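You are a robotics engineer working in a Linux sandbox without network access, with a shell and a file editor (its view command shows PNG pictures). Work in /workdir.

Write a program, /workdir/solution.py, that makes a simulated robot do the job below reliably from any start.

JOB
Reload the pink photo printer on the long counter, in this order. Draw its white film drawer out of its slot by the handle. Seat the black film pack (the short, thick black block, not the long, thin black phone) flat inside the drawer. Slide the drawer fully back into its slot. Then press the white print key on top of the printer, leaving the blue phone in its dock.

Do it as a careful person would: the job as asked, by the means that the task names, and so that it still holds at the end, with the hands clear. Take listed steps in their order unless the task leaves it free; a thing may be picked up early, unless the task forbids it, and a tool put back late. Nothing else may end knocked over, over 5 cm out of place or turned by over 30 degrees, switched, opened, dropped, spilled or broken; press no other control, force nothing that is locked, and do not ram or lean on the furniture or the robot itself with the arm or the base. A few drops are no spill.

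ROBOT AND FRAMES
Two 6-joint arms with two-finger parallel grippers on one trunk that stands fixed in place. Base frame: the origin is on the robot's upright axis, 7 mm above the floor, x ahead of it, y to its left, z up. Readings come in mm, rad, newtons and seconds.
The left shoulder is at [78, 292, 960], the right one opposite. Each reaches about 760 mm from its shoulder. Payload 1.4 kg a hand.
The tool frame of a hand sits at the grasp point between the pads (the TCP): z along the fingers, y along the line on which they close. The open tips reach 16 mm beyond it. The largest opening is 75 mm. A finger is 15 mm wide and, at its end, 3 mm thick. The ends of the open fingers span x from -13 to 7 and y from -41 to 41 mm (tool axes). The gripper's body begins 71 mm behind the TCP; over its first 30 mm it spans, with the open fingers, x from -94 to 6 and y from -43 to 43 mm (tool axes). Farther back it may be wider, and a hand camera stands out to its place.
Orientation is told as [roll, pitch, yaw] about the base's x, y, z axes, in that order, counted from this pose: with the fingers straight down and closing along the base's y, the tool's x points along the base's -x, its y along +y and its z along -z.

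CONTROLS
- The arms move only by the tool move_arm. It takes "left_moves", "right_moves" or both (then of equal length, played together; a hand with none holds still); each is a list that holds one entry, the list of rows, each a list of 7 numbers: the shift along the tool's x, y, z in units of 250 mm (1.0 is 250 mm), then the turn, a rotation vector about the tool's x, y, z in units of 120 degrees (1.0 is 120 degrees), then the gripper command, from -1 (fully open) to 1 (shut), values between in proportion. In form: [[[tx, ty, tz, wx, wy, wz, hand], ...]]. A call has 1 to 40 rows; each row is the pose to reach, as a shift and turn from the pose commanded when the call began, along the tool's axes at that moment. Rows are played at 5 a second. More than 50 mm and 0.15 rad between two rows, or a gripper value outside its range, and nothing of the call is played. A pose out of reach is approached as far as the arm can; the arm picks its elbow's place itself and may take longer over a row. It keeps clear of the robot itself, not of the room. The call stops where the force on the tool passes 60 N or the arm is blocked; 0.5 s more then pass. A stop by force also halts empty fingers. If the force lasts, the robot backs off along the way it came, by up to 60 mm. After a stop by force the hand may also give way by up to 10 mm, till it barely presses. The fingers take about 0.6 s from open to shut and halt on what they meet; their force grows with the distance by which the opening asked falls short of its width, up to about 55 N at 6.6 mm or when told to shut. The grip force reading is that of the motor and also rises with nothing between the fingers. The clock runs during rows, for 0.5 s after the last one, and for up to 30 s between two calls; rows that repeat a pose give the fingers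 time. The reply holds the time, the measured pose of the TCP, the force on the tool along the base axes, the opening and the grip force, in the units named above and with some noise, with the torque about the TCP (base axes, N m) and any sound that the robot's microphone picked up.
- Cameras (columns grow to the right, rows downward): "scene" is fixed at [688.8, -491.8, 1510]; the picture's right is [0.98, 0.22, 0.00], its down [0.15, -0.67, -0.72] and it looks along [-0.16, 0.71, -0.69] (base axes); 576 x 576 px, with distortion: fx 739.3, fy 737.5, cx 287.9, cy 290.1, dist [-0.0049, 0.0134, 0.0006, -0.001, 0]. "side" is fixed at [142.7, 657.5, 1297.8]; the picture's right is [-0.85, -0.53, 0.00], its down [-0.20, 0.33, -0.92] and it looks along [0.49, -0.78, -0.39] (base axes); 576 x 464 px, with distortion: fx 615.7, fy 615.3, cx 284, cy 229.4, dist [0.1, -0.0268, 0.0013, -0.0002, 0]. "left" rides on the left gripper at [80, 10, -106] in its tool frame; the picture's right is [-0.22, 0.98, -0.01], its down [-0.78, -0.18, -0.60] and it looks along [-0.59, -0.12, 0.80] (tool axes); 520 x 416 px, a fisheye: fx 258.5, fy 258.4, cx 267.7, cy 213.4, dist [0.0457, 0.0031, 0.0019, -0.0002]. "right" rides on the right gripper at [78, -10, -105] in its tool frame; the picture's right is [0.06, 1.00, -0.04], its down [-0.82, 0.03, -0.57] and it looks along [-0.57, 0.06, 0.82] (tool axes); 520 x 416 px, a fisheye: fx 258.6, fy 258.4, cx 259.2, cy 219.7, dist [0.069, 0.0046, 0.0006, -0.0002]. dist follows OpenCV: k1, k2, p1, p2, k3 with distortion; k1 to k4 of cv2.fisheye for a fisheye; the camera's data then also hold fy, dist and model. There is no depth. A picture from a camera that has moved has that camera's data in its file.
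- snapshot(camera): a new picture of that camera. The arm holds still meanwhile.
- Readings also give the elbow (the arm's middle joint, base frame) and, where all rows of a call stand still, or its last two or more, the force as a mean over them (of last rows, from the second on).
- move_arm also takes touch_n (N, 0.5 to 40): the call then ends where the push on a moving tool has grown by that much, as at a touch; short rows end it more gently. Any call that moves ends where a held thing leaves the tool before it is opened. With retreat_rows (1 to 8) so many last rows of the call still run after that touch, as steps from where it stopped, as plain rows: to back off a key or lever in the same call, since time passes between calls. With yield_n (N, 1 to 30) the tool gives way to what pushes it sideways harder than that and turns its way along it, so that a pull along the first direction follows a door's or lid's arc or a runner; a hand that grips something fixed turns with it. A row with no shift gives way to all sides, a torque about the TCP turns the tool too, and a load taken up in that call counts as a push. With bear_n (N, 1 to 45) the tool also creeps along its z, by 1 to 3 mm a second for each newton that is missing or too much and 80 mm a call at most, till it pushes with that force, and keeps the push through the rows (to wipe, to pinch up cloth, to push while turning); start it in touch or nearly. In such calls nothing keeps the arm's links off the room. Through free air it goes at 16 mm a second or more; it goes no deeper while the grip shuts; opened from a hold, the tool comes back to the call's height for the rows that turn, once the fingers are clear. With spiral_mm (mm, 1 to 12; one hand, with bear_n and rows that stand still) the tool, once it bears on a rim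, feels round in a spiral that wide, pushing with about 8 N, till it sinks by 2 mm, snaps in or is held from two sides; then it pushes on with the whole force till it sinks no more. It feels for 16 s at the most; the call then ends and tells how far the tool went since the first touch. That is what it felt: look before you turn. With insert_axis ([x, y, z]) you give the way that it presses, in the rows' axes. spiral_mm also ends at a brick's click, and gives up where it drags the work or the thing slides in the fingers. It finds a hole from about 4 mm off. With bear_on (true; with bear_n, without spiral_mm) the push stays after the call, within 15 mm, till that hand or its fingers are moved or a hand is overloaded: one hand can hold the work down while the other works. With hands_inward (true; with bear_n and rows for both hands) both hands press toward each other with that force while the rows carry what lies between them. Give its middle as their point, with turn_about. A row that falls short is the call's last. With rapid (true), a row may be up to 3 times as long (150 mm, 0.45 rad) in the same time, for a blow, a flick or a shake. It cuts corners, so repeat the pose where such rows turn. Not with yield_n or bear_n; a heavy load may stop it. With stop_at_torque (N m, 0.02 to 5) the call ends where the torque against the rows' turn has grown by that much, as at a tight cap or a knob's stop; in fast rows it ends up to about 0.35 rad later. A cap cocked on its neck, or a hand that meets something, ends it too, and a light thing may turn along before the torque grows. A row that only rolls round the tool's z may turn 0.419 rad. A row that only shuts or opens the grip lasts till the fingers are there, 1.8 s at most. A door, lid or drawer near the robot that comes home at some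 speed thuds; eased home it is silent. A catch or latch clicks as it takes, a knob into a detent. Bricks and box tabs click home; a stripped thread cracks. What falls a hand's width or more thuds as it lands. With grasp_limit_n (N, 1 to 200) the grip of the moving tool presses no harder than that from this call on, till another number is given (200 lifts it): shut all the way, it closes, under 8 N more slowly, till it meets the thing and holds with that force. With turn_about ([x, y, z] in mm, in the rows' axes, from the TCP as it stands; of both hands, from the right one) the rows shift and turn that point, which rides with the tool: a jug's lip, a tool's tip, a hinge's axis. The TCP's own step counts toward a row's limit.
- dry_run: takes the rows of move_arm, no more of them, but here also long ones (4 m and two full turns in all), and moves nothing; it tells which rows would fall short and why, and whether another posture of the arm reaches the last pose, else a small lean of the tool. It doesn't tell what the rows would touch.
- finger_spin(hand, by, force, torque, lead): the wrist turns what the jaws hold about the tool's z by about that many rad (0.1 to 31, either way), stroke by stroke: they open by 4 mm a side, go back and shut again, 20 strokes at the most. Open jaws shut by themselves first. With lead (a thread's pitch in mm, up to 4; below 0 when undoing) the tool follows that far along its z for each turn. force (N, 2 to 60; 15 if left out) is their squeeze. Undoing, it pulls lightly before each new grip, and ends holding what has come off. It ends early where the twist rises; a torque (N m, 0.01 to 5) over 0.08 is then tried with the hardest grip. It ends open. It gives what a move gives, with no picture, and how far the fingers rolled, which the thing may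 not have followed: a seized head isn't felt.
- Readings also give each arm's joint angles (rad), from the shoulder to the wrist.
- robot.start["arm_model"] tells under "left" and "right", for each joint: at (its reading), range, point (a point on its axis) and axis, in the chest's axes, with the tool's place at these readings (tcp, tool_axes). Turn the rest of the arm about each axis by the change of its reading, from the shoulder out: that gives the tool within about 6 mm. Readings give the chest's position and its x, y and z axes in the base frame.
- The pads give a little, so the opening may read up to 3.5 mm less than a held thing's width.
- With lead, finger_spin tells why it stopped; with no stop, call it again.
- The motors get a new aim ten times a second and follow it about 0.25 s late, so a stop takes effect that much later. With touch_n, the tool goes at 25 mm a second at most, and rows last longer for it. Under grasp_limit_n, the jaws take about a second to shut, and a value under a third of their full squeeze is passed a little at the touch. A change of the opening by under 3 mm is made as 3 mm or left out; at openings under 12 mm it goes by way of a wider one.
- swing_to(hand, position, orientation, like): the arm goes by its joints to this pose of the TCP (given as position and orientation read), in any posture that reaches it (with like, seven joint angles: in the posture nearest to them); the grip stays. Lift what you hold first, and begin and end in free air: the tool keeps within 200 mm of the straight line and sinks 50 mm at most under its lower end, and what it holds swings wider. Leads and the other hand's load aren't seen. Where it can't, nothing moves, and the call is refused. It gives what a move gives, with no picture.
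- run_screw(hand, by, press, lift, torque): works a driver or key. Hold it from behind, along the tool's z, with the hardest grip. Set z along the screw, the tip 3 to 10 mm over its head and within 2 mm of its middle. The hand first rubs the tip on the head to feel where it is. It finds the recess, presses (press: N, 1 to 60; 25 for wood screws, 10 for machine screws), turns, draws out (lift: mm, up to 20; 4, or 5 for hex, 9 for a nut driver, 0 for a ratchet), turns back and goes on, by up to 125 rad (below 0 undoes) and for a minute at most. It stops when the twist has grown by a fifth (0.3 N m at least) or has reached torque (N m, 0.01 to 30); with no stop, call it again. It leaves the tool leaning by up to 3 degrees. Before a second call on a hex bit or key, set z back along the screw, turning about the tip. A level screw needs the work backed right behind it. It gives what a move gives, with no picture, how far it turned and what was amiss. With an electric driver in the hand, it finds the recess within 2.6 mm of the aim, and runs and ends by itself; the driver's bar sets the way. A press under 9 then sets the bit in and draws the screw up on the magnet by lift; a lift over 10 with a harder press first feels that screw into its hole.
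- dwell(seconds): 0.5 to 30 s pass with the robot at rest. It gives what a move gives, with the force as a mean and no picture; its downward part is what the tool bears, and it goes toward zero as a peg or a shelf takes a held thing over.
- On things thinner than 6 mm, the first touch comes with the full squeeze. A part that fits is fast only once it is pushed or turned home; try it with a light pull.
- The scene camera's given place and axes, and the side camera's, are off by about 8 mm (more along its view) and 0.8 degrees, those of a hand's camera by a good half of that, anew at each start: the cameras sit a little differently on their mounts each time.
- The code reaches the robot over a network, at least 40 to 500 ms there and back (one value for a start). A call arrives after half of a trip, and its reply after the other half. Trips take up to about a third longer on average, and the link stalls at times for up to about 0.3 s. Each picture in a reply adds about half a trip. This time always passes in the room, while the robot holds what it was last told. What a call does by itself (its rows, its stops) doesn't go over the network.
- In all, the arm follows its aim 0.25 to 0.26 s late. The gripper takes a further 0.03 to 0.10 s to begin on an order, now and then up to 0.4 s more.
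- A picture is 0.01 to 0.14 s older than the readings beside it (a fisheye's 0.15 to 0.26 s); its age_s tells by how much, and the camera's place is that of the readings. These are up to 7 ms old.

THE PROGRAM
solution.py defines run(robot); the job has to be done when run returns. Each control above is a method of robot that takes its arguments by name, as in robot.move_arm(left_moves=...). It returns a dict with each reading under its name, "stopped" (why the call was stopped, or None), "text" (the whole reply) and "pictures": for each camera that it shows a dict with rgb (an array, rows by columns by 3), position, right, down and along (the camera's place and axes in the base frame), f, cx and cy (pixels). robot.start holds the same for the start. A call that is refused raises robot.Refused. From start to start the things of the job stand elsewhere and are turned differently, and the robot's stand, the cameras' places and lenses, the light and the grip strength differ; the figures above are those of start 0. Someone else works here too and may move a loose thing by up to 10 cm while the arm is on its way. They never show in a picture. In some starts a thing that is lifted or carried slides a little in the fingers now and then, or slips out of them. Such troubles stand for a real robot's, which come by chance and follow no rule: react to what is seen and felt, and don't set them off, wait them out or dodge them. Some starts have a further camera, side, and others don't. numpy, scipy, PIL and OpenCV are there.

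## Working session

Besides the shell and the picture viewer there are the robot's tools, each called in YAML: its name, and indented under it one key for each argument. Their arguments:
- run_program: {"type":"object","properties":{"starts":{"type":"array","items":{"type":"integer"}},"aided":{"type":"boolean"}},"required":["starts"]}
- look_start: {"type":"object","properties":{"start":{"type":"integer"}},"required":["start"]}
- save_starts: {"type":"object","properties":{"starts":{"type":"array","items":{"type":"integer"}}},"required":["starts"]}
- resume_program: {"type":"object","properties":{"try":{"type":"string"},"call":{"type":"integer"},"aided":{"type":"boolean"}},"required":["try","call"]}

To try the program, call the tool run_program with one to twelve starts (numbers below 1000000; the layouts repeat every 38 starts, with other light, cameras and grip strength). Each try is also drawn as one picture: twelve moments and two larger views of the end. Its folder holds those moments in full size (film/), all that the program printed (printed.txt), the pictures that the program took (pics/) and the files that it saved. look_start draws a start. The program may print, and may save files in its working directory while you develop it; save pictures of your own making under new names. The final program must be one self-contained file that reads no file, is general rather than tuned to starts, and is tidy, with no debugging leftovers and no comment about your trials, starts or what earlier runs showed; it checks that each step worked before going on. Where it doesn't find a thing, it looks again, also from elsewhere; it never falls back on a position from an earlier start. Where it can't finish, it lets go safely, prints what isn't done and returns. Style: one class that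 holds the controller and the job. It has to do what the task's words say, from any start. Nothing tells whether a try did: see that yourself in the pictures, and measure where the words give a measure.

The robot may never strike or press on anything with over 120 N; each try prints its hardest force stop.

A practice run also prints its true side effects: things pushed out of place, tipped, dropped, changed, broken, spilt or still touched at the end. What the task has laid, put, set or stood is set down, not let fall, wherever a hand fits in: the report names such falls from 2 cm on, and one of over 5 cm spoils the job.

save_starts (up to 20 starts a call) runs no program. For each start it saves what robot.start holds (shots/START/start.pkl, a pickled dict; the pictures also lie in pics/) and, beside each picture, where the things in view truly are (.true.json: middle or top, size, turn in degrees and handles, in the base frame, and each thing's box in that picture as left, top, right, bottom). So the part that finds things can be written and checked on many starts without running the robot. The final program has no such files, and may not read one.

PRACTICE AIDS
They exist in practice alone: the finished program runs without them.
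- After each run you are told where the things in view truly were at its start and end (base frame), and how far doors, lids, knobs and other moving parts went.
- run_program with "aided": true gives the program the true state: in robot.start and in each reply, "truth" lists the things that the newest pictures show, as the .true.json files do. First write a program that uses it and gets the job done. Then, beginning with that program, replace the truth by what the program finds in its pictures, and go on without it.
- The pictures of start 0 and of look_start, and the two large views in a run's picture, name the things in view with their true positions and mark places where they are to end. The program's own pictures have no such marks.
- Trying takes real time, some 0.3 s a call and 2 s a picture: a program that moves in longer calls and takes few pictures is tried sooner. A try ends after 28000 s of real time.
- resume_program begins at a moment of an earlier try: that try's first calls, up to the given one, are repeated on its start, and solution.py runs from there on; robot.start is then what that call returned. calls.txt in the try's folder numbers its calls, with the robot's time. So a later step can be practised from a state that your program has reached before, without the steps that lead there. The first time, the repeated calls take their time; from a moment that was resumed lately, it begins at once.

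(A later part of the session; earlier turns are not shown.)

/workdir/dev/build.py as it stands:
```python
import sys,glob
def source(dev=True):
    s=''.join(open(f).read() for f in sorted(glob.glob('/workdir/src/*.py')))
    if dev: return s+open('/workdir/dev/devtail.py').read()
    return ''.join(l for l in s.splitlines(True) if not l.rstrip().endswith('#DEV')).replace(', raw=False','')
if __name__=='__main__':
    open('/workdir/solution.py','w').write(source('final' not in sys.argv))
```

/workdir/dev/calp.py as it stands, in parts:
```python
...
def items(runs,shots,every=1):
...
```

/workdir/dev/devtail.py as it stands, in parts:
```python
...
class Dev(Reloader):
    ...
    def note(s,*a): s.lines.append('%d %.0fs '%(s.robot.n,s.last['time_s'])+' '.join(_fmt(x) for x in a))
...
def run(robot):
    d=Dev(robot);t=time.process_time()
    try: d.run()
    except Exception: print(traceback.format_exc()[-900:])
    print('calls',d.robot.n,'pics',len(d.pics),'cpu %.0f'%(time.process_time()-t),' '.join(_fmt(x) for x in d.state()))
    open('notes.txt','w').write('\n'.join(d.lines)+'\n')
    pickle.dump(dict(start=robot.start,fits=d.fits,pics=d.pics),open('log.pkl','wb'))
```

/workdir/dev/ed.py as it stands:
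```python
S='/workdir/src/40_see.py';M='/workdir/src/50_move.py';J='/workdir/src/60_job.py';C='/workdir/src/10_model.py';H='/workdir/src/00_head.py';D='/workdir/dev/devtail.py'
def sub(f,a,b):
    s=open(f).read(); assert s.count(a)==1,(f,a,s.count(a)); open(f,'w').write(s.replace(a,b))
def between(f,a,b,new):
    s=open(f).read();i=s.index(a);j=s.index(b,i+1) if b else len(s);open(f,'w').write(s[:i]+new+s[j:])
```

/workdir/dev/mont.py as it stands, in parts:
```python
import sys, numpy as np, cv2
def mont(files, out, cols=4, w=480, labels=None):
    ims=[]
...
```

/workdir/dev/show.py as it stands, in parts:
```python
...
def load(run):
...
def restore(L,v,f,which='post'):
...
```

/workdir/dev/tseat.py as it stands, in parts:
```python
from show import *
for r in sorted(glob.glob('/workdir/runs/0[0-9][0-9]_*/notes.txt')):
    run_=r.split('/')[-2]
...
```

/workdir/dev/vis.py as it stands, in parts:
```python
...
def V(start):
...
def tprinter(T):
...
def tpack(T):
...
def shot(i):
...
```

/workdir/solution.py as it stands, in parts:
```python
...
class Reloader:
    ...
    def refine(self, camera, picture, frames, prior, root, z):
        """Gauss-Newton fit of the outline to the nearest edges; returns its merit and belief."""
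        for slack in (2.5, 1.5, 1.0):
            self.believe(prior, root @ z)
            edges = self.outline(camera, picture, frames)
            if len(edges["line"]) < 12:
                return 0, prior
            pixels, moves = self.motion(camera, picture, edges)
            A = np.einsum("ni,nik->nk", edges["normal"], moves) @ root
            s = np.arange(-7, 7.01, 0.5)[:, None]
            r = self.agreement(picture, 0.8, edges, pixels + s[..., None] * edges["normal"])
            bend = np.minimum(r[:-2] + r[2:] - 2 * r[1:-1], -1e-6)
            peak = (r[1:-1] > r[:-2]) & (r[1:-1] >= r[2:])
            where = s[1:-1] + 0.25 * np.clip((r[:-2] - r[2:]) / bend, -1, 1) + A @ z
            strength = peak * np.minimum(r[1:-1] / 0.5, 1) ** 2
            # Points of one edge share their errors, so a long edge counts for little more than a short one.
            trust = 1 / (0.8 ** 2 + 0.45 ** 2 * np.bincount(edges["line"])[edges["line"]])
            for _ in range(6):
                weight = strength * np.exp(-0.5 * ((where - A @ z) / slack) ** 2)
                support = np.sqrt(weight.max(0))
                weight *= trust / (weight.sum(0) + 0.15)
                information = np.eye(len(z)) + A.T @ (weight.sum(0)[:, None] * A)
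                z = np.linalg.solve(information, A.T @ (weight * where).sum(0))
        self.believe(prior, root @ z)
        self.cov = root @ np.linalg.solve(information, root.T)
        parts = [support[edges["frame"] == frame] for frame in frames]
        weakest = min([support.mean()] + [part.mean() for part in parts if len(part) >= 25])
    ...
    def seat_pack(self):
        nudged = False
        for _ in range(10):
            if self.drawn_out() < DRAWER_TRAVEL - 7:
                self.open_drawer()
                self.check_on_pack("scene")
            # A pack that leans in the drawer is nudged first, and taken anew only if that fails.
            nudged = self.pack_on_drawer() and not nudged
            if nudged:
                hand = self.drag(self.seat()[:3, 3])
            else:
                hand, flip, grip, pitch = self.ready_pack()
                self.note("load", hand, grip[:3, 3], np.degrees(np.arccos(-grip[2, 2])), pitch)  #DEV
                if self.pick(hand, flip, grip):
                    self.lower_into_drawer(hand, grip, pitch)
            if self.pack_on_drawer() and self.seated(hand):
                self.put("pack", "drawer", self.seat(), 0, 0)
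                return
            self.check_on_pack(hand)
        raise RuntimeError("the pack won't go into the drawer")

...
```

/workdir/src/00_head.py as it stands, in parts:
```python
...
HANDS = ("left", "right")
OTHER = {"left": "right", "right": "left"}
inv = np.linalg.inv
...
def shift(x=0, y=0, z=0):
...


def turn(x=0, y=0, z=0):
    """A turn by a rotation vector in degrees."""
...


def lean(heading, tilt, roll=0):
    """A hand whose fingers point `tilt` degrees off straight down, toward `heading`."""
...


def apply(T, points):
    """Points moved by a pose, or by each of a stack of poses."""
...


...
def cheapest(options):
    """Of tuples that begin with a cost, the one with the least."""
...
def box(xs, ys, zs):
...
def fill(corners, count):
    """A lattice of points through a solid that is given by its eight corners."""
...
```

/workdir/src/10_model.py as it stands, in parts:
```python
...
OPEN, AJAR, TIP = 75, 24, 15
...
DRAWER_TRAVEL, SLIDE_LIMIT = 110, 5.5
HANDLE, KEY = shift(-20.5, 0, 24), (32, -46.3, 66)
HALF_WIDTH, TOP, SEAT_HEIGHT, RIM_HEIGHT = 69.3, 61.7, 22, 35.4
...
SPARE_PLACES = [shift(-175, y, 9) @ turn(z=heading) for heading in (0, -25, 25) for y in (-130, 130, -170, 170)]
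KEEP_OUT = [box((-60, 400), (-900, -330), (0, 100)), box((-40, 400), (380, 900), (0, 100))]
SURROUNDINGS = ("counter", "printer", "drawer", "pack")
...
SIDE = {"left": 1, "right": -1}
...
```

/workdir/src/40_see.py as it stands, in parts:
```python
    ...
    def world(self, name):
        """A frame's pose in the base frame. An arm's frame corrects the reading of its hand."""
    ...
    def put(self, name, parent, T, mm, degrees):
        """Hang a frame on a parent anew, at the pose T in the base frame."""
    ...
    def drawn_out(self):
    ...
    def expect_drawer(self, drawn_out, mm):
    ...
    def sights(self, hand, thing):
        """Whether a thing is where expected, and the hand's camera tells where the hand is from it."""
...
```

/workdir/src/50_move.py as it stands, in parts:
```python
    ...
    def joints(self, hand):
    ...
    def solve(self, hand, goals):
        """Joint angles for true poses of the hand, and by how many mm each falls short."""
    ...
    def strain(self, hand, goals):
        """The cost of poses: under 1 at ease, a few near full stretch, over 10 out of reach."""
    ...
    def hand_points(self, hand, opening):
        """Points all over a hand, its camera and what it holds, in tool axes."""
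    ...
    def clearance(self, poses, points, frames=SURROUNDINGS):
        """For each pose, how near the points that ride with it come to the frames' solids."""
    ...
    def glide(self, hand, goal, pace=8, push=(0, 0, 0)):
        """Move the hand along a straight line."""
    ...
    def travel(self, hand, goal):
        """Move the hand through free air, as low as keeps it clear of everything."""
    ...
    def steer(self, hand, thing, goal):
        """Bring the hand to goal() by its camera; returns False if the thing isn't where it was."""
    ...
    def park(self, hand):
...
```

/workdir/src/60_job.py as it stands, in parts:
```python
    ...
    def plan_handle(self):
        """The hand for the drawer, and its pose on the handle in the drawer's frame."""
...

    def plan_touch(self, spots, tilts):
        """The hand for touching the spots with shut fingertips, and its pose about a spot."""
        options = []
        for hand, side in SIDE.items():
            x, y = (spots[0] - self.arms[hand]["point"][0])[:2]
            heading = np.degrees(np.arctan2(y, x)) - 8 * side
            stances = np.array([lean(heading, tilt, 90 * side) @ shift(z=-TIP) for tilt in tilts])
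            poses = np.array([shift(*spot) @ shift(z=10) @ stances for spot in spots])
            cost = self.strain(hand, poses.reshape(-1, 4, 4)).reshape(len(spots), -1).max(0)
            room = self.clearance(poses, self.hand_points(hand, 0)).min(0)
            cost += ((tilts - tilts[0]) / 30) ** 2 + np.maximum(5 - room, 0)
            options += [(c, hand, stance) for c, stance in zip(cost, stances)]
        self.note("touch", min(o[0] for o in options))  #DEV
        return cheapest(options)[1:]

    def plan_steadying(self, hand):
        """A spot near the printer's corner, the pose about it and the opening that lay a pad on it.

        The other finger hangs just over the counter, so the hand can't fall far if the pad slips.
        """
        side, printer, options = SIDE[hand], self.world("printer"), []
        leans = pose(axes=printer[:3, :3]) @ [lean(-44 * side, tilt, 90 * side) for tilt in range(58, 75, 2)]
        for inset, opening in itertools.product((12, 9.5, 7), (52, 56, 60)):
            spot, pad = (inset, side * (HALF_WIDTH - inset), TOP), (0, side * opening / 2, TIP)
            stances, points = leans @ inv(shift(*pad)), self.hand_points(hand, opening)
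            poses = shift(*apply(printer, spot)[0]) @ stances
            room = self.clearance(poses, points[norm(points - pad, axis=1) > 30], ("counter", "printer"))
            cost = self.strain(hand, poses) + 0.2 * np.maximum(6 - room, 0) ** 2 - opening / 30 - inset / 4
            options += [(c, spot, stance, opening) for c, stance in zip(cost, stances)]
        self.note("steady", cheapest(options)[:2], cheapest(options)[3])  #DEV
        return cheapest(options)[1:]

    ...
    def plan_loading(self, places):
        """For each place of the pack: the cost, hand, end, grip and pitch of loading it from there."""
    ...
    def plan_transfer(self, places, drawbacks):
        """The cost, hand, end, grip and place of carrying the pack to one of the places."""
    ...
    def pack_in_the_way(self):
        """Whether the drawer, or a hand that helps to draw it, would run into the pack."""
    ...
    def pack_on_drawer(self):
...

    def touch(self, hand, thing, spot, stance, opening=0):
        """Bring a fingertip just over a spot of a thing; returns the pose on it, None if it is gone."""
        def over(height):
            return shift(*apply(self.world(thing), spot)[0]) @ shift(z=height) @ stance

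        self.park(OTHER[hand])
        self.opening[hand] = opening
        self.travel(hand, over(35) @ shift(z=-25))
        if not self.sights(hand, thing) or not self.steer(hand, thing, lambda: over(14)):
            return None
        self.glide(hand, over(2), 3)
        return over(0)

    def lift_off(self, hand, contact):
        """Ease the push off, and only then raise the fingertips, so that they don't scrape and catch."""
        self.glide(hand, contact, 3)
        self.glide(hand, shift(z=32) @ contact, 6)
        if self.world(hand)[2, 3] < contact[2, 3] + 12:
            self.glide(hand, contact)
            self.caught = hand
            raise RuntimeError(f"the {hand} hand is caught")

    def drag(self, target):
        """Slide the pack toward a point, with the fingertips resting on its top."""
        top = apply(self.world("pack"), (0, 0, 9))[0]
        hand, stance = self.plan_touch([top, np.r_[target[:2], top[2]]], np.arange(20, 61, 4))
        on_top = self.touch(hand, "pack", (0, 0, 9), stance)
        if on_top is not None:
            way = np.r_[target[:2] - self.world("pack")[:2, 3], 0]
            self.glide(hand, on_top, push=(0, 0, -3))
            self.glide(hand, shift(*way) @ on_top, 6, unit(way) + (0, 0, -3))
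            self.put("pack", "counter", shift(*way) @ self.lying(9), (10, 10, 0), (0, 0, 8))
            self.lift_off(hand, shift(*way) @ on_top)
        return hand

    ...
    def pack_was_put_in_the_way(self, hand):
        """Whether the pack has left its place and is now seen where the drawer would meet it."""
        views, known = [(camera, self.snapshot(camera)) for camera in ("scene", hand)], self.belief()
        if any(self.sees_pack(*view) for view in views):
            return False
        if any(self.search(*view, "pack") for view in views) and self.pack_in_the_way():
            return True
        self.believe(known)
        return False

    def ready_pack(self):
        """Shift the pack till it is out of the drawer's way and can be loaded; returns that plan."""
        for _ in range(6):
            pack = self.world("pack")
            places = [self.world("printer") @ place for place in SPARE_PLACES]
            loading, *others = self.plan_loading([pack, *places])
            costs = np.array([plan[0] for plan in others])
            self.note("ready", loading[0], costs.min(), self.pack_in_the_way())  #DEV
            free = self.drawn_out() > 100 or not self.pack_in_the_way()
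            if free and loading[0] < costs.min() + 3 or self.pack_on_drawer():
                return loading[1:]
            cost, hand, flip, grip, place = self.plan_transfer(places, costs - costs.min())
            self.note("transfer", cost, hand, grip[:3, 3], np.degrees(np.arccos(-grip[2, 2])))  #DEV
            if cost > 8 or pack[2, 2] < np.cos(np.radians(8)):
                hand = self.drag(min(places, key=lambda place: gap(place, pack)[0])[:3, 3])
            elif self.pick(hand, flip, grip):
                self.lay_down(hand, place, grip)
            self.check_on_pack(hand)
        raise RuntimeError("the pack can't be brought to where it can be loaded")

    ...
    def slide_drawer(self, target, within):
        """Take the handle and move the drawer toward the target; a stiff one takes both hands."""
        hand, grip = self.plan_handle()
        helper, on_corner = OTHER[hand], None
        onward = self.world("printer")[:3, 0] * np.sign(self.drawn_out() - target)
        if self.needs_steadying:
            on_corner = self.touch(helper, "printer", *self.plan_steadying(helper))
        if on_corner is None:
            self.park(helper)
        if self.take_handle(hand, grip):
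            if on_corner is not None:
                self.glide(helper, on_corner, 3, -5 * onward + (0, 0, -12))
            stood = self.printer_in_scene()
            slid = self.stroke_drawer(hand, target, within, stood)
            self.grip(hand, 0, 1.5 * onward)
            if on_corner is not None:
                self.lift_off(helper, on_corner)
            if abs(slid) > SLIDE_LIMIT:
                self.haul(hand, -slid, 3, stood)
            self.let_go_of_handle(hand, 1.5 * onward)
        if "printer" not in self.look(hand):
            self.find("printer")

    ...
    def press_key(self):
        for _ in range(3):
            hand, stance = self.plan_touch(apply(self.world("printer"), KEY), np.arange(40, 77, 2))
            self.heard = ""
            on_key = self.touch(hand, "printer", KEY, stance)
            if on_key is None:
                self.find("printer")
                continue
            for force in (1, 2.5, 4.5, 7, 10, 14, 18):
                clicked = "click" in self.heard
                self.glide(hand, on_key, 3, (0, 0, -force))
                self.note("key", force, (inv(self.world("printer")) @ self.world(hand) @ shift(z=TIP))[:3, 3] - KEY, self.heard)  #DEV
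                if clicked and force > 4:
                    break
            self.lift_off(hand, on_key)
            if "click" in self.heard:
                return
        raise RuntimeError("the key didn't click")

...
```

```bash
cd /workdir/dev && python3 - <<'E'
from vis import *
for i in range(20):
    st,T=shot(i);v=V(st);P,o=tprinter(T)
    v.local['counter']=shift(z=P[2,3]);v.put('printer','counter',P,0,0);v.expect_drawer(0,0)
    out=[]
    for dx in (0,10):
        v.put('printer','counter',shift(dx)@P,0,0)
        h,s=v.plan_touch(apply(v.world('printer'),KEY),np.arange(40,77,2))
        G=shift(*apply(v.world('printer'),KEY)[0])@shift(z=-3)@s;pts=v.hand_points(h,0)
        out+=[h,round(np.degrees(np.arccos(-s[2,2]))),'room %.1f'%v.clearance(G,pts[pts[:,2]<0],('printer',))]
    print(i,P[:3,3].round(),*out)
E
grep -h " key " ../runs/0{26,27,28,40,41}*/notes.txt | awk '{printf "%s:%s%s ", $4,$7,($9?"c":"")} $4>=4.5&&$9&&p{print ""} {p=($9!="")}'; echo; grep -h " key \|click" ../runs/041_start53/notes.txt
```

```text
0 [723.  92. 793.] left 60 room 5.0 left 64 room 4.1
1 [693.  96. 805.] left 52 room 5.7 left 54 room 5.6
2 [728.  99. 798.] left 62 room 4.8 left 66 room 3.5
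3 [700.  73. 800.] left 56 room 5.4 left 58 room 5.2
4 [740.  36. 805.] right 74 room 0.8 right 76 room 0.1
5 [701. -11. 796.] right 50 room 5.6 right 54 room 5.2
6 [740.  -7. 804.] right 66 room 3.5 right 70 room 2.2
7 [732. -46. 795.] right 56 room 5.1 right 58 room 4.9
8 [730.  97. 806.] left 62 room 4.8 left 66 room 3.5
9 [720. 104. 800.] left 58 room 5.1 left 62 room 4.8
10 [720.  25. 791.] right 60 room 4.9 right 64 room 4.1
11 [725.  63. 796.] left 64 room 4.1 left 68 room 2.8
12 [729. -30. 796.] right 56 room 5.2 right 60 room 4.8
13 [713.  84. 800.] left 58 room 5.3 left 62 room 4.8
14 [742.  61. 791.] left 72 room 1.6 left 76 room -0.6
15 [705. 150. 795.] left 50 room 5.7 left 52 room 5.6
16 [731.  68. 803.] left 66 room 3.5 left 70 room 2.2
17 [714.  39. 802.] right 64 room 4.1 right 68 room 2.8
18 [720. 162. 799.] left 54 room 5.4 left 56 room 5.3
19 [715.   7. 808.] right 56 room 5.3 right 60 room 4.9
1:0.27]c 2.5:-2.0]c 4.5:-2.4]c 
1:-0.16] 2.5:-2.3] 4.5:-5.0]c 7:-7.1]c 
1:0.27] 2.5:-3.2]c 4.5:-3.9]c 
1:0.38] 2.5:-0.88] 4.5:-2.2] 7:-4.6]c 10:-7.5]c 
1:0.34] 2.5:-2.4]c 4.5:-3.4]c 
1:-0.07] 2.5:-2.4]c 4.5:-3.5]c 
1:-0.20] 2.5:-2.2] 4.5:-3.3] 7:-6.8]c 10:-9.3]c 
1:-0.53]c 2.5:-3.1]c 4.5:-3.9]c 
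1:0.40] 2.5:-1.5] 4.5:-3.6]c 7:-4.6]c 
1:-0.82]c 2.5:-1.5]c 4.5:-3.5]c 
1:-0.16]c 2.5:-2.9]c 4.5:-3.7]c 
1:0.94] 2.5:-2.3]c 4.5:-3.2]c 
1:1.0] 2.5:-0.45] 4.5:-3.0]c 7:-5.4]c 
1:1.3] 2.5:-2.8]c 4.5:-3.3]c 
1:-0.92]c 2.5:-2.6]c 4.5:-3.3]c 
1:-0.09]c 2.5:-2.5]c 4.5:-3.7]c 
1:1.2] 2.5:-1.3]c 4.5:-3.6]c 
1:0.37] 2.5:-0.07] 4.5:-2.7] 7:-4.3]c 10:-7.6]c 
1:0.76] 2.5:-1.9]c 4.5:-4.0]c 
1:1.4] 2.5:-0.92] 4.5:-2.6]c 7:-4.8]c 
1:1.5] 2.5:-1.1]c 4.5:-3.0]c 
1:-2.0]c 2.5:-2.4]c 4.5:-3.4]c 
1:-1.4]c 2.5:-1.9]c 4.5:-3.6]c 
1:-1.6]c 2.5:-2.3]c 4.5:-3.5]c 
1:-1.4] 2.5:-4.7]c 4.5:-6.2]c 
1:-0.10]c 2.5:-0.72]c 4.5:-4.3]c 
1:-1.9]c 2.5:-2.5]c 4.5:-4.2]c 
1:-0.06]c 2.5:-1.7]c 4.5:-2.9]c 
1:-1.5] 2.5:-2.2] 4.5:-4.1] 7:-6.0] 10:-10.1]c 14:-13.5]c 

153 217s !! move_arm None [heard: click]
153 219s key 1 [1.5 0.52 -0.10] heard: click
154 219s !! move_arm None [heard: click, click]
154 220s key 2.5 [-1.6 0.71 -0.72] heard: clickheard: click, click
155 220s !! move_arm None [heard: click]
155 221s key 4.5 [-1.6 1.5 -4.3] heard: clickheard: click, clickheard: click
156 221s !! move_arm None [heard: click]
```

```bash
cd /workdir/dev && python3 - <<'E'
from show import *
rows=[]
for r in sorted(glob.glob('/workdir/runs/0[0-9][0-9]_*/notes.txt')):
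    run_=r.split('/')[-2];K=[l.split() for l in open(r) if ' key ' in l and 'click' in l]
    if not K: continue
    try: L,v=load(run_)
    except Exception: continue
    f=[f for f in L['fits'] if f['key'][0]<=int(K[0][0]) and f['key'][1] in HANDS][-1];restore(L,v,f);h=f['key'][1]
    rows.append((round(np.degrees(np.arccos(-v.world(h)[2,2])),1),run_,h,'q %.2f'%v.joints(h)[2],*K[0][3:7]))
for r in sorted(rows): print(*r)
st,T=shot(4);v=V(st)
for X,Y in ((745,40),(755,40)):
  v.local['counter']=shift(z=795);v.put('printer','counter',shift(X,Y,795),0,0);v.expect_drawer(0,0)
  for h,side in SIDE.items():
    for kx in (32,28):
      spot=apply(v.world('printer'),(kx,-46.3,66))[0];x,y=(spot-v.arms[h]['point'][0])[:2]
      for dh in (0,8,16):
        G=np.array([shift(*spot)@lean(np.degrees(np.arctan2(y,x))-dh*side,t,90*side)@shift(z=-TIP) for t in (66,68,70,72,74,76)])
        q,m=v.solve(h,G);print(X,h,kx,dh,*['%.2f/%.0f'%(a,b) for a,b in zip(q[:,2],m)])
E
```

```text
44.6 041_start53 left q 0.54 1 [1.5 0.52 -0.10]
45.8 026_start15 left q 0.69 2.5 [0.34 0.99 -3.2]
51.5 028_start39 left q 0.77 1 [-0.50 0.67 -0.16]
51.7 027_start18 left q 0.77 7 [-3.5 1.3 -6.8]
51.8 027_start5 right q 0.84 4.5 [-0.08 -0.17 -3.6]
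51.9 028_start43 right q 0.86 1 [-0.77 -0.41 -0.92]
54.0 009_start1 left q 0.84 1 [0.08 -0.63 -1.2]
54.1 028_start41 left q 0.79 4.5 [-0.94 0.41 -3.0]
54.1 041_start56 left q 0.85 1 [-0.52 -0.08 -1.9]
55.2 010_start12 right q 0.76 1 [-0.11 0.26 -1.1]
55.6 009_start3 left q 0.81 1 [-0.10 -0.79 -0.74]
55.7 040_start45 right q 0.79 7 [-0.76 -0.45 -4.3]
56.3 040_start50 right q 0.85 1 [-0.03 0.79 -1.4]
57.7 010_start7 right q 0.83 2.5 [-1.1 0.52 -3.1]
58.1 027_start19 right q 0.93 1 [-0.67 -0.65 -0.53]
58.3 026_start13 left q 0.74 1 [0.37 -0.65 0.27]
59.7 040_start51 left q 0.83 1 [-0.42 0.78 -1.6]
61.8 010_start9 left q 0.78 2.5 [-0.89 0.00 -2.7]
61.8 028_start40 left q 0.75 2.5 [-0.52 -0.57 -2.3]
61.8 040_start47 left q 0.81 4.5 [-0.13 0.60 -2.6]
61.9 010_start10 right q 0.60 1 [-0.60 0.07 -1.2]
61.9 027_start0 left q 0.82 2.5 [-0.52 0.66 -2.4]
63.9 010_start11 left q 0.66 1 [-1.2 -0.32 -2.2]
64.3 009_start2 left q 0.76 1 [-0.03 -0.75 -0.67]
64.4 028_start17 right q 0.82 1 [0.15 0.17 -0.82]
65.4 014_start8 left q 0.77 7 [-1.1 0.39 -4.3]
65.4 040_start49 left q 0.72 1 [-0.00 0.13 -2.0]
65.9 028_start55 right q 0.85 2.5 [0.43 -0.76 -1.3]
66.1 028_start44 right q 0.77 1 [-0.31 0.86 -0.09]
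66.1 040_start48 right q 0.81 2.5 [-0.17 -0.44 -1.1]
66.6 026_start8 left q 0.79 7 [-0.99 0.83 -4.6]
66.6 041_start82 right q 0.80 1 [0.96 0.70 -0.06]
67.9 027_start16 left q 0.73 2.5 [0.25 1.4 -2.4]
68.4 009_start6 right q 0.81 4.5 [-1.5 0.83 -4.1]
68.6 010_start4 right q 0.38 10 [-3.4 -1.6 -7.6]
70.5 040_start46 left q 0.83 2.5 [-0.45 -0.25 -1.9]
72.5 041_start90 left q 0.54 10 [-2.9 -0.89 -10.1]
73.9 014_start4 right q 0.67 14 [-3.8 -0.43 -10.3]
75.0 040_start52 left q 0.55 2.5 [-0.91 -0.31 -4.7]
76.0 026_start14 left q 0.60 4.5 [-1.6 0.22 -5.0]
76.4 028_start42 right q 0.68 2.5 [0.34 -0.69 -2.8]
745 left 32 0 0.36/25 0.36/22 0.36/18 0.36/14 0.36/8 0.38/0
745 left 32 8 0.36/19 0.36/13 0.36/5 0.46/0 0.53/0 0.57/0
745 left 32 16 0.36/17 0.36/11 0.39/0 0.49/0 0.55/0 0.59/0
745 left 28 0 0.36/21 0.36/17 0.36/11 0.37/0 0.46/0 0.52/0
745 left 28 8 0.36/13 0.37/0 0.49/0 0.56/0 0.61/0 0.65/0
745 left 28 16 0.36/10 0.42/0 0.52/0 0.59/0 0.63/0 0.67/0
745 right 32 0 0.36/19 0.36/14 0.36/7 0.44/0 0.51/0 0.56/0
745 right 32 8 0.36/9 0.44/0 0.53/0 0.60/0 0.64/0 0.67/0
745 right 32 16 0.36/6 0.47/0 0.56/0 0.62/0 0.66/0 0.69/0
745 right 28 0 0.36/13 0.36/4 0.47/0 0.55/0 0.60/0 0.64/0
745 right 28 8 0.44/0 0.55/0 0.62/0 0.67/0 0.71/0 0.74/0
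745 right 28 16 0.48/0 0.58/0 0.64/0 0.69/0 0.73/0 0.75/0
755 left 32 0 0.36/35 0.36/33 0.36/30 0.36/28 0.36/25 0.36/23
755 left 32 8 0.36/30 0.36/27 0.36/24 0.36/21 0.36/17 0.36/14
755 left 32 16 0.36/29 0.36/26 0.36/23 0.36/19 0.36/15 0.36/11
755 left 28 0 0.36/32 0.36/29 0.36/26 0.36/23 0.36/20 0.36/17
755 left 28 8 0.36/26 0.36/23 0.36/18 0.36/14 0.36/8 0.39/0
755 left 28 16 0.36/25 0.36/21 0.36/17 0.36/11 0.36/2 0.44/0
755 right 32 0 0.36/30 0.36/27 0.36/24 0.36/21 0.36/18 0.36/15
755 right 32 8 0.36/25 0.36/21 0.36/16 0.36/10 0.37/0 0.45/0
755 right 32 16 0.36/23 0.36/19 0.36/14 0.36/7 0.42/0 0.49/0
755 right 28 0 0.36/26 0.36/22 0.36/19 0.36/15 0.36/10 0.36/1
755 right 28 8 0.36/20 0.36/14 0.36/7 0.44/0 0.51/0 0.56/0
755 right 28 16 0.36/18 0.36/12 0.37/0 0.48/0 0.54/0 0.58/0
```

```bash
cd /workdir/dev && tail -28 ../runs/041_start53/notes.txt | cut -c1-150;  grep -h " key \|click" ../runs/014_start4/notes.txt ../runs/010_start4/notes.txt | cut -c1-100; grep -h "print key slides" ../runs/01[04]_start4/*.txt | cut -c1-300 | head; ls ../runs/014_start4
```

```text
137 190s     glide right [706.6 77.1 843.3] err [3.4 -1.2 7.9] 0.84 q 0.67 w 56.2
138 192s     glide right [706.6 77.1 875.3] err [-1.0 -1.4 -7.0] 0.33 q 0.70 w 56.2
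139 194s     grip left 20 w 20.3 moved [1.2 1.4 0.90]
140 195s     glide left [660.4 190.7 845.7] err [-1.2 -0.05 -2.9] 0.38 q 1.6 w 20.3
141 195s   fit left printer OK 0.85 193 P [703.8 153.5 800.5 5.6] out 1.0 arm [-0.63 4.5 -19.8]
141 195s touch 0.41
141 195s travel right [340.0 -410.0 1010.0] [-19 -14 -13 -8 -4 -8]
143 206s travel left [714.6 121.7 930.3] [-29 -6 1]
145 209s   fit left printer OK 0.76 426 P [704.2 152.9 800.5 5.4] out 1.1 arm [-6.3 14.5 -25.3]
146 211s     glide left [730.9 113.9 891.2] err [-0.63 -0.17 1.7] 0.07 q 0.64 w 0.00
147 211s   fit left printer OK 0.76 456 P [705.0 152.5 800.4 5.3] out 0.97 arm [-11.2 17.4 -27.4]
150 215s     trim 3 err [0.08 -0.63 0.04] 0.90
151 215s   fit left printer OK 0.79 490 P [705.2 152.4 800.4 5.3] out 0.94 arm [-12.7 18.1 -28.5]
151 215s steer [1.7 0] [1.6 -0.22 1.0]
152 217s     glide left [731.8 113.4 879.1] err [-0.39 -0.38 1.6] 0.21 q 0.50 w 0.00
153 217s !! move_arm None [heard: click]
153 219s     glide left [731.8 113.4 877.1] err [1.4 0.62 -0.15] 0.42 q 0.52 w 0.00
153 219s key 1 [1.5 0.52 -0.10] heard: click
154 219s !! move_arm None [heard: click, click]
154 220s     glide left [731.8 113.4 877.1] err [-1.6 0.52 -0.65] 0.44 q 0.52 w 0.00
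154 220s key 2.5 [-1.6 0.71 -0.72] heard: clickheard: click, click
155 220s !! move_arm None [heard: click]
155 221s     glide left [731.8 113.4 877.1] err [-1.7 1.3 -4.2] 0.52 q 0.55 w 0.00
155 221s key 4.5 [-1.6 1.5 -4.3] heard: clickheard: click, clickheard: click
156 221s !! move_arm None [heard: click]
156 223s     glide left [731.8 113.4 877.1] err [1.5 1.2 0.05] 0.66 q 0.54 w 0.00
157 225s     glide left [731.8 113.4 909.1] err [-3.3 0.02 -5.3] 0.31 q 0.42 w 0.00
157 225s travel left [340.0 410.0 1010.0] [0]
125 184s key 1 [0.38 -0.07 1.0] 
126 186s key 2.5 [-0.21 0.45 0.09] 
127 187s key 4.5 [-0.42 0.64 -1.2] 
128 188s key 7 [-1.1 0.46 -3.2] 
129 189s key 10 [-1.6 -0.41 -6.9] 
130 189s !! move_arm None [heard: click]
130 191s key 14 [-3.8 -0.43 -10.3] heard: click
131 193s key 18 [-3.1 -0.50 -12.2] heard: click
111 177s key 1 [-0.93 -1.4 1.5] 
112 178s key 2.5 [-0.54 -1.2 -0.89] 
113 180s key 4.5 [-1.00 -0.09 -2.2] 
114 181s key 7 [-1.3 -0.58 -3.6] 
115 181s !! move_arm None [heard: click]
115 182s key 10 [-3.4 -1.6 -7.6] heard: click
calls.txt
film
film.png
log.pkl
notes.txt
pics
printed.txt
solution.py
```

```bash
cd /workdir/runs && for r in 02[78]_* 04[01]_*; do echo -n "$r "; grep -B1 "grip .* 72 w" $r/notes.txt | grep glide | sed 's/.*glide//' | tr '\n' ' '; grep -B4 "grip .* 72 w" $r/notes.txt | grep -o "arm .*" | tail -1;  done; for r in 02[78]_* 04[01]_*; do echo -n "$r "; grep -B3 "at handle" $r/notes.txt | grep glide | sed 's/.* q//; s/w.*//' | tr '\n' ' ';  done
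```

```text
027_start0  left [650.4 90.9 830.5] err [0.07 0.74 0.15] 0.31 q 0.96 w 63.4 arm [-8.1 5.4 2.4]
027_start16  left [667.3 65.8 847.7] err [1.9 -0.95 4.0] 0.81 q 0.90 w 63.2 arm [-1.4 -4.9 9.5]
027_start17 027_start18  left [652.3 151.7 840.0] err [-0.28 -0.53 -1.4] 0.22 q 0.93 w 63.4 arm [-3.5 0.59 -1.2]
027_start19  left [650.4 17.9 840.2] err [-0.24 0.04 0.26] 0.31 q 0.85 w 63.3 arm [2.6 8.3 -4.6]
027_start5  right [635.2 -10.4 830.8] err [-0.36 0.19 0.22] 0.31 q 0.81 w 63.2 arm [-2.1 -4.5 0.53]
028_start17  left [650.2 33.8 835.6] err [-0.14 1.3 0.21] 0.25 q 0.80 w 63.2 arm [-0.57 -7.1 9.3]
028_start39  left [627.6 101.4 836.8] err [0.37 0.92 0.51] 0.29 q 0.90 w 63.5 arm [0.36 9.3 -2.0]
028_start40  left [657.8 99.8 832.2] err [-0.44 -0.26 -0.18] 0.16 q 0.90 w 63.3 arm [-4.4 6.4 -0.05]
028_start41  left [632.4 72.3 835.9] err [-0.67 1.0 -1.1] 0.16 q 0.96 w 63.4 arm [-3.5 2.3 -2.2]
028_start42  left [671.0 37.0 838.8] err [-0.43 -1.1 0.66] 0.29 q 0.65 w 63.4 arm [3.7 9.5 -7.0]
028_start43  right [626.6 -3.4 832.7] err [2.0 1.00 0.62] 0.84 q 0.85 w 63.4 arm [-8.1 2.3 1.3]
028_start44  right [660.2 -11.5 835.4] err [0.66 1.0 2.8] 0.41 q 0.76 w 63.4 arm [-2.7 -8.7 -9.9]
028_start55  left [654.4 31.9 841.2] err [0.72 0.08 0.84] 0.28 q 0.70 w 63.1 arm [-3.4 -12.1 10.1]
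040_start45  right [658.3 -29.4 833.0] err [0.21 -0.15 0.28] 0.42 q 0.70 w 63.3 arm [-4.6 11.0 5.6]
040_start46  left [648.8 89.2 837.9] err [0.24 1.2 -1.1] 0.41 q 1.0 w 63.4 arm [-1.6 -11.3 9.5]
040_start47  left [652.0 118.5 845.4] err [0.51 -0.07 0.95] 0.37 q 0.96 w 63.1 arm [-4.5 13.4 7.1]
040_start48  left [656.5 22.2 820.1] err [1.7 0.58 3.3] 0.80 q 0.90 w 63.2 arm [-0.89 -7.8 -5.5]
040_start49  left [661.5 76.6 833.1] err [-0.31 -0.78 -0.39] 0.23 q 0.79 w 63.4 arm [-2.8 7.0 9.0]
040_start50  right [662.9 -19.3 832.9] err [1.7 0.65 0.39] 0.51 q 0.80 w 63.3 arm [2.7 0.68 -2.3]
040_start51  left [651.6 79.5 834.4] err [1.9 -0.62 4.7] 0.76 q 1.1 w 63.3 arm [3.2 0.56 1.5]
040_start52  left [672.0 64.2 823.9] err [0.84 0.15 0.90] 0.36 q 0.76 w 63.3 arm [0.85 0.38 4.9]
041_start53  left [635.6 145.2 835.8] err [4.4 -1.4 6.3] 1.1 q 0.67 w 63.6 arm [-16.0 11.6 -13.8]
041_start56  left [649.5 162.2 843.4] err [-0.07 0.59 -0.18] 0.42 q 0.95 w 63.4 arm [-5.0 8.6 3.1]
041_start82  right [667.8 -11.6 834.6] err [0.77 1.0 0.07] 0.40 q 0.70 w 63.4 arm [0.31 -6.6 -10.7]
041_start83 041_start90  left [680.2 62.8 828.8] err [-0.95 0.26 0.69] 0.32 q 0.87 w 63.3 arm [1.3 -1.4 10.1]
027_start0  0.97   1.7  027_start16  0.89   1.6  027_start17 027_start18  1.1   1.8  027_start19  0.87   1.6  027_start5  0.85   1.6  028_start17  0.80   1.6  028_start39  1.1   1.7  028_start40  0.91   1.7  028_start41  1.0   1.7  028_start42  0.94   1.7  028_start43  0.92   1.6  028_start44  0.81   1.6  028_start55  0.81   1.6  040_start45  0.86   1.6  040_start46  0.82   1.6  040_start47  0.95   1.6  040_start48  0.87   1.2   1.7  040_start49  0.86   1.6  040_start50  0.85   1.6  040_start51  0.87   1.6  040_start52  0.76   1.6  041_start53  1.5   2.1  041_start56  1.3   2.0  041_start82  0.90   1.7  041_start83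 041_start90  0.80   1.7  
```

```bash
cd /workdir/dev && python3 - <<'E'
from ed import *
between(J,'    def pack_in_the_way','    # ---------------------------------------------------------------- the pack','''    def room_to_draw(self, places):
        """How near the drawer, and the hands that draw it, come to the pack at each of the places."""
        hand, grip = self.plan_handle()
        printer = self.world("printer")
        moving = np.r_[apply(grip, self.hand_points(hand, AJAR)), fill(box((-24, 0), (-52, 52), (9, 35)), 6)]
        points = [apply(printer @ shift(-x), moving) for x in np.linspace(0, DRAWER_TRAVEL + 5, 8)]
        if self.needs_steadying:
            helper, spot, stance, opening = self.plan_steadying(OTHER[hand])
            points.append(apply(stance, self.hand_points(helper, opening)) + apply(printer, spot))
        return self.clearance(self.world("pack") @ inv(places), np.concatenate(points), ("pack",))

''')
E
cat > tspare.py <<'E'
from vis import *
SP=[(x,y,h) for x,y,h in [(-175,130,0),(-175,170,0),(-175,210,0),(-230,130,0),(-240,60,0),(-250,0,0)]]
SP=SP+[(x,-y,h) for x,y,h in SP[-2::-1]]
print(SP)
for i in range(20):
    st,T=shot(i);v=V(st);P,o=tprinter(T)
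    v.local['counter']=shift(z=P[2,3]);v.put('printer','counter',P,0,0);v.expect_drawer(0,0);v.put('pack','counter',tpack(T),0,0)
    pl=[P@shift(x,y,9)@turn(z=h) for x,y,h in SP]
    c=[p[0] for p in v.plan_loading(pl)]
    a=v.room_to_draw(pl);v.needs_steadying=True;b=v.room_to_draw(pl)
    print('%2d'%i,v.plan_handle()[0][0],*['%4.1f/%3.0f/%3.0f|'%(min(x,99),y,z) for x,y,z in zip(c,a,b)],(inv(P)@tpack(T))[:2,3].round())
E
python3 tspare.py
```

```text
[(-175, 130, 0), (-175, 170, 0), (-175, 210, 0), (-230, 130, 0), (-240, 60, 0), (-250, 0, 0), (-240, -60, 0), (-230, -130, 0), (-175, -210, 0), (-175, -170, 0), (-175, -130, 0)]Traceback (most recent call last):
  File "/workdir/dev/tspare.py", line 10, in <module>
    a=v.room_to_draw(pl);v.needs_steadying=True;b=v.room_to_draw(pl)
                                                  ~~~~~~~~~~~~~~^^^^
  File "<string>", line 984, in room_to_draw
ValueError: not enough values to unpack (expected 4, got 3)
```

```bash
cd /workdir/dev && python3 - <<'E'
from ed import *
between(J,'    def plan_touch','    def plan_steadying','''    def plan_touch(self, thing, spot, tilts, way=(0, 0, 0)):
        """The hand, spot, pose about it and opening for touching a thing and going a way with it."""
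        start, options = apply(self.world(thing), spot)[0], []
        for hand, side in SIDE.items():
            x, y = (start - self.arms[hand]["point"][0])[:2]
            heading = np.degrees(np.arctan2(y, x)) - 13 * side
            stances = np.array([lean(heading, tilt, 90 * side) @ shift(z=-TIP) for tilt in tilts])
            poses = np.array([shift(*end) @ shift(z=10) @ stances for end in (start, start + way)])
            cost = self.strain(hand, poses.reshape(-1, 4, 4)).reshape(2, -1).max(0)
            cost += np.maximum(5 - self.clearance(poses, self.hand_points(hand, 0)).min(0), 0)
            # Very flat fingers would come down on the printer's edge before their tips arrive.
            cost += ((tilts - tilts[0]) / 30) ** 2 + (np.maximum(tilts - 68, 0) / 5) ** 2
            options += [(c, hand, spot, stance, 0) for c, stance in zip(cost, stances)]
        self.note("touch", *cheapest(options)[:2], np.degrees(np.arccos(-cheapest(options)[3][2, 2])))  #DEV
        return cheapest(options)[1:]

''')
sub(J,'''        """A spot near the printer's corner, the pose about it and the opening that lay a pad on it.
''','''        """The hand, spot, pose about it and opening for laying one pad on the printer's corner.
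''')
sub(J,"options += [(c, spot, stance, opening) for","options += [(c, hand, spot, stance, opening) for")
sub(J,'''cheapest(options)[:2], cheapest(options)[3])''','''cheapest(options)[:3], cheapest(options)[4])''')
between(J,'    def touch(','    def lift_off','''    def touch(self, thing, plan):
        """Bring a fingertip just over a spot; returns the hand and its pose on the spot, or None."""
        def over(height):
            return shift(*apply(self.world(thing), spot)[0]) @ shift(z=height) @ stance

        # An arm's error changes with its posture, so the plan is made once more from close by.
        for _ in range(2):
            hand, spot, stance, opening = plan()
            self.park(OTHER[hand])
            self.opening[hand] = opening
            self.travel(hand, over(35) @ shift(z=-25))
            if not self.sights(hand, thing):
                return hand, None
        if not self.steer(hand, thing, lambda: over(14)):
            return hand, None
        self.glide(hand, over(2), 3)
        return hand, over(0)

''')
between(J,'''        top = apply(self.world("pack"), (0, 0, 9))[0]''','''            self.glide(hand, on_top, push''','''        way = np.r_[target[:2] - self.world("pack")[:2, 3], 0]
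        hand, on_top = self.touch("pack", lambda: self.plan_touch("pack", (0, 0, 9), np.arange(20, 61, 4), way))
        if on_top is not None:
            way[:2] = target[:2] - self.world("pack")[:2, 3]
''')
sub(J,'''on_corner = self.touch(helper, "printer", *self.plan_steadying(helper))''','''on_corner = self.touch("printer", lambda: self.plan_steadying(helper))[1]''')
between(J,'''            hand, stance = self.plan_touch(apply(self.world("printer"), KEY)''','''            if on_key is None''','''            self.heard = ""
            hand, on_key = self.touch("printer", lambda: self.plan_touch("printer", KEY, np.arange(54, 77, 2)))
''')
sub(C,"(32, -46.3, 66)","(30.5, -46.3, 66)")
E
python3 tspare.py
```

```text
[(-175, 130, 0), (-175, 170, 0), (-175, 210, 0), (-230, 130, 0), (-240, 60, 0), (-250, 0, 0), (-240, -60, 0), (-230, -130, 0), (-175, -210, 0), (-175, -170, 0), (-175, -130, 0)]
 0 l  0.8/ 46/  7|  0.8/ 55/  7|  0.8/ 73/ 12|  0.8/ 53/ 21|  0.8/ 11/  4|  0.8/ 14/ 15|  0.8/ 23/ 42|  0.8/ 54/ 44|  5.2/121/ 57|  0.9/ 85/ 37|  0.8/ 46/ 19| [-134.  -14.]
 1 l  0.6/ 46/ -0|  0.6/ 61/ -0|  0.6/ 80/  2|  0.6/ 58/ 21|  0.6/ 16/  4|  0.6/ 15/ 15|  0.6/ 19/ 42|  0.6/ 42/ 44|  4.6/108/ 57|  0.8/ 71/ 37|  0.6/ 42/ 19| [-87. -86.]
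 2 l  0.8/ 46/  0|  0.8/ 48/  0|  0.8/ 66/  4|  0.8/ 47/ 21|  0.8/ 11/  4|  0.8/ 14/ 15|  0.8/ 23/ 42|  0.8/ 54/ 41| 10.5/121/ 55|  0.8/ 85/ 34|  0.8/ 46/ 18| [ -53. -195.]
 3 l  0.7/ 46/  7|  0.7/ 67/  7|  0.7/ 88/ 12|  0.7/ 63/ 21|  0.7/ 16/  4|  0.7/ 15/ 15|  0.7/ 19/ 42|  0.7/ 42/ 44|  3.7/108/ 57|  0.8/ 71/ 37|  0.7/ 42/ 19| [-154. -100.]
 4 l  2.1/ 34/  3|  2.1/ 35/  3|  2.1/ 48/  7|  2.1/ 35/ 19|  2.1/  3/  1|  2.1/ 10/ 14|  2.1/ 19/ 41|  2.1/ 58/ 41|  8.7/126/ 55|  8.7/ 86/ 34|  3.5/ 46/ 18| [-186. -197.]
 5 l  1.0/ 46/  1|  1.0/ 83/  1|  1.0/120/  4|  1.0/ 51/ 21|  1.0/ 21/  4|  1.0/ 13/ 15|  1.0/  9/ 42|  1.0/ 43/ 44|  1.0/ 61/ 57|  1.0/ 45/ 37|  1.0/ 43/ 19| [-80. -18.]
 6 r  2.0/ 46/ 19|  4.2/ 86/ 37|  4.2/126/ 57|  1.7/ 56/ 44|  1.7/ 17/ 40|  1.7/  8/ 11|  1.7/  3/ -3|  1.7/ 38/ 14|  1.7/ 54/ 14|  1.7/ 39/  9|  1.7/ 38/  9| [-186.    4.]
 7 r  4.0/ 46/ 18|  4.0/ 86/ 34|  4.0/126/ 55|  1.7/ 63/ 41|  1.6/ 24/ 42|  1.6/ 13/ 15|  1.6/  7/  4|  1.6/ 34/ 21|  1.6/ 48/  4|  1.6/ 34/ -0|  1.6/ 34/ -0| [-149. -195.]
 8 l  0.8/ 46/  9|  0.8/ 56/  9|  0.8/ 74/ 13|  0.8/ 54/ 21|  0.8/ 11/  4|  0.8/ 14/ 15|  0.8/ 23/ 42|  0.8/ 54/ 41| 33.7/121/ 55|  0.9/ 85/ 34|  0.8/ 46/ 18| [-204. -240.]
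 9 l  0.7/ 46/  5|  0.7/ 65/  5|  0.7/ 85/ 10|  0.7/ 62/ 21|  0.7/ 16/  4|  0.7/ 15/ 15|  0.7/ 19/ 42|  0.7/ 42/ 44|  3.6/108/ 57|  0.8/ 71/ 37|  0.7/ 42/ 19| [ -69. -194.]
10 l  1.0/ 46/  4|  1.0/ 51/  4|  1.0/ 67/  8|  1.0/ 51/ 21|  1.0/  9/  4|  1.0/ 13/ 15|  1.0/ 21/ 42|  1.0/ 51/ 44|  3.3/120/ 57|  1.2/ 83/ 37|  1.0/ 46/ 19| [-224.  -47.]
11 l  0.8/ 46/  9|  0.8/ 56/  9|  0.8/ 74/ 16|  0.8/ 52/ 21|  0.8/ 11/  4|  0.8/ 14/ 15|  0.8/ 23/ 42|  0.8/ 54/ 44|  2.6/121/ 57|  0.8/ 85/ 37|  0.8/ 46/ 19| [-114. -199.]
12 r  2.8/ 46/ 18|  2.8/ 86/ 34|  2.8/126/ 55|  1.7/ 61/ 41|  1.4/ 22/ 42|  1.4/ 11/ 15|  1.4/  5/  4|  1.4/ 38/ 21|  1.4/ 53/ 12|  1.4/ 39/  7|  1.4/ 37/  7| [-184.   31.]
13 l  0.8/ 46/  8|  0.8/ 68/  8|  0.8/ 88/ 12|  0.8/ 63/ 21|  0.8/ 16/  4|  0.8/ 15/ 15|  0.8/ 19/ 42|  0.8/ 42/ 44| 38.9/108/ 57|  1.3/ 71/ 37|  0.8/ 42/ 19| [-138. -181.]
14 l  1.0/ 46/  5|  1.0/ 49/  5|  1.0/ 64/  7|  1.0/ 48/ 19|  1.0/  8/  1|  1.0/ 11/ 14|  1.0/ 19/ 41|  1.0/ 48/ 44| 16.1/118/ 57|  1.4/ 81/ 37|  1.0/ 46/ 19| [-185. -165.]
15 l  0.6/ 46/  3|  0.6/ 64/  3|  0.6/ 83/  8|  0.6/ 61/ 21|  0.6/ 16/  4|  0.6/ 15/ 15|  0.6/ 19/ 42|  0.6/ 42/ 37|  0.8/108/ 50|  0.7/ 71/ 29|  0.6/ 42/ 15| [-170. -106.]
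16 l  0.9/ 45/  1|  0.9/ 47/  1|  0.9/ 62/  2|  0.9/ 45/ 21|  0.9/  9/  4|  0.9/ 13/ 15|  0.9/ 21/ 42|  0.9/ 51/ 44| 11.0/120/ 57|  0.9/ 83/ 37|  0.9/ 46/ 19| [-80. -48.]
17 l  1.0/ 46/  7|  1.0/ 52/  7|  1.0/ 68/  9|  1.0/ 51/ 21|  1.0/  9/  4|  1.0/ 13/ 15|  1.0/ 21/ 42|  1.0/ 51/ 44|  2.8/120/ 57|  2.8/ 83/ 37|  1.2/ 46/ 19| [ -85. -146.]
18 l  0.6/ 46/ -2|  0.6/ 59/ -2|  0.6/ 79/  1|  0.6/ 56/ 21|  0.6/ 16/  4|  0.6/ 15/ 15|  0.6/ 19/ 40|  0.6/ 42/ 32|  0.8/108/ 44|  0.7/ 71/ 24|  0.6/ 42/  9| [-118.  -16.]
19 l  1.0/ 43/  0|  1.0/ 44/  0|  1.0/ 62/  5|  1.0/ 43/ 21|  1.0/  8/  4|  1.0/ 11/ 15|  1.0/ 19/ 42|  1.0/ 48/ 44|  1.9/118/ 57|  1.9/ 81/ 37|  1.0/ 46/ 19| [-176.    3.]
```

```bash
cd /workdir/dev && python3 - <<'E'
from ed import *
sub(J,'''for view in views) and self.pack_in_the_way():''','''for view in views) and self.room_to_draw(self.world("pack")) < LEAST_ROOM:''')
between(J,'''            pack = self.world("pack")
            places = [self''','''            cost, hand, flip, grip, place = self.plan_transfer''','''            pack, places = self.world("pack"), self.world("printer") @ SPARE_PLACES
            loading, *others = self.plan_loading([pack, *places])
            room = self.room_to_draw([pack, *places]) + 100 * (self.drawn_out() > 100)
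            costs = np.array([plan[0] for plan in others]) + 10 * (room[1:] < 2 * LEAST_ROOM)
            self.note("ready", loading[0], costs.min(), room[0])  #DEV
            if room[0] >= LEAST_ROOM and loading[0] < costs.min() + 3 or self.pack_on_drawer():
                return loading[1:]
''')
sub(C,"KEEP_OUT =","LEAST_ROOM = 8\nKEEP_OUT =")
E
cat > tspare.py <<'E'
from vis import *
for i in range(20):
    st,T=shot(i);v=V(st);P,o=tprinter(T);P=shift(6)@P
    v.local['counter']=shift(z=P[2,3]);v.put('printer','counter',P,0,0);v.expect_drawer(30,0);v.needs_steadying=True
    out=[]
    for K in [shift(6)@tpack(T)]+[P@shift(-175,y,9)@turn(z=h) for y in (-170,130,170) for h in (-25,25)]:
        v.put('pack','counter',K,0,0);self=v;t=time.time()
        pack, places = self.world("pack"), self.world("printer") @ SPARE_PLACES
        loading, *others = self.plan_loading([pack, *places])
        room = self.room_to_draw([pack, *places]) + 100 * (self.drawn_out() > 100)
        costs = np.array([plan[0] for plan in others]) + 10 * (room[1:] < 2 * LEAST_ROOM)
        if room[0] >= LEAST_ROOM and loading[0] < costs.min() + 3: out.append('L%.1f'%loading[0]);continue
        cost, hand, flip, grip, place = self.plan_transfer(places, costs - costs.min())
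        out.append('T%.1f%s>%.0f'%(cost,hand[0],(inv(P)@place)[1,3]))
    print(i,*['%-12s'%o for o in out],'%.1fs'%(time.time()-t),'min %.1f'%costs.min())
E
python3 tspare.py
```

```text
0 T3.7r>-130   L0.8         T0.0r>-170   T1.9l>-130   T1.9l>-130   T2.1l>-130   T2.1l>-130   1.6s min 0.8
1 T2.0l>-130   L0.7         T0.1r>-170   T1.8l>-130   T1.8l>-130   T2.1l>-130   T2.1l>-130   1.9s min 0.7
2 T1.3r>-170   L0.8         T0.0r>-170   T1.9l>-130   T1.9l>-130   T2.1l>-130   T2.1l>-130   1.7s min 0.8
3 T0.7l>-130   L0.7         T0.0r>-170   T1.8l>-130   T1.8l>-130   T2.1l>-130   L0.7         0.9s min 0.7
4 T0.5r>-130   L3.1         T0.3r>-130   T2.2l>-130   T2.2l>-130   T2.5l>-130   T2.5l>-130   1.6s min 2.7
5 T1.5r>-130   L1.0         L1.1         T2.2l>-130   T2.2l>-130   T2.4l>-130   T2.4l>-130   1.9s min 1.0
6 T1.4r>130    L2.2         L2.2         T0.0l>130    L2.2         T0.0l>170    L2.3         0.8s min 2.2
7 T2.8r>130    T2.7r>130    T2.7r>130    L5.0         L2.3         L5.0         L3.2         0.9s min 2.3
8 L1.2         L0.9         T0.1r>-170   L0.9         L0.9         L0.9         L0.9         0.9s min 0.9
9 T1.2r>-170   L0.8         T0.0r>-170   T1.8l>-130   T1.8l>-130   T2.1l>-130   T2.1l>-130   1.8s min 0.8
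10 L1.0         L1.0         T0.0r>-170   L1.0         T1.9l>-130   T2.2l>-130   T2.2l>-130   1.8s min 1.0
11 T5.7r>-170   L0.9         T0.0r>-170   L0.9         L0.9         L0.9         L0.9         0.9s min 0.9
12 T1.8r>130    T3.1r>130    T3.1r>130    L3.2         L1.7         L3.2         L3.2         0.8s min 1.7
13 L1.4         L0.8         T0.0r>-170   L0.8         L0.8         L0.8         L0.8         0.9s min 0.8
14 L1.1         L1.1         T0.0r>-170   T2.0l>-130   T2.0l>-130   T2.3l>-130   T2.3l>-130   1.6s min 1.1
15 L0.6         L0.6         T0.1r>-170   T2.1l>-170   T2.1l>-170   T2.4l>-170   T2.4l>-170   1.9s min 0.6
16 T138.3r>-130 L1.0         T0.0r>-170   T1.9l>-130   T1.9l>-130   T2.1l>-130   T2.1l>-130   1.6s min 1.0
17 T144.3l>-130 L1.1         L3.3         T2.2l>-130   T2.2l>-130   T2.4l>-130   T2.4l>-130   1.7s min 1.0
18 T1.2l>-170   L0.7         T0.1r>-170   T2.1l>-170   T2.1l>-170   T2.4l>-170   T2.4l>-170   1.8s min 0.7
19 T1.0l>130    T2.5l>130    T4.2r>130    L1.1         L1.1         L1.1         L1.1         0.8s min 1.1
```

```bash
cd /workdir/dev && python3 - <<'E'
from ed import *
sub(J,'''        for _ in range(6):
            pack, places''','''        for _ in range(10):
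            pack, places''')
sub(J,'''                return 0
            self.drawer_force =''','''                return 0
            within += 0.3 * (stroke > abs(rest))
            self.drawer_force =''')
E
python3 build.py && sed -i 's/d=Dev(robot);t=/d=Dev(robot);d.needs_steadying=True;t=/' ../solution.py && grep -c "d.needs_steadying=True" ../solution.py
```

```text
1
```

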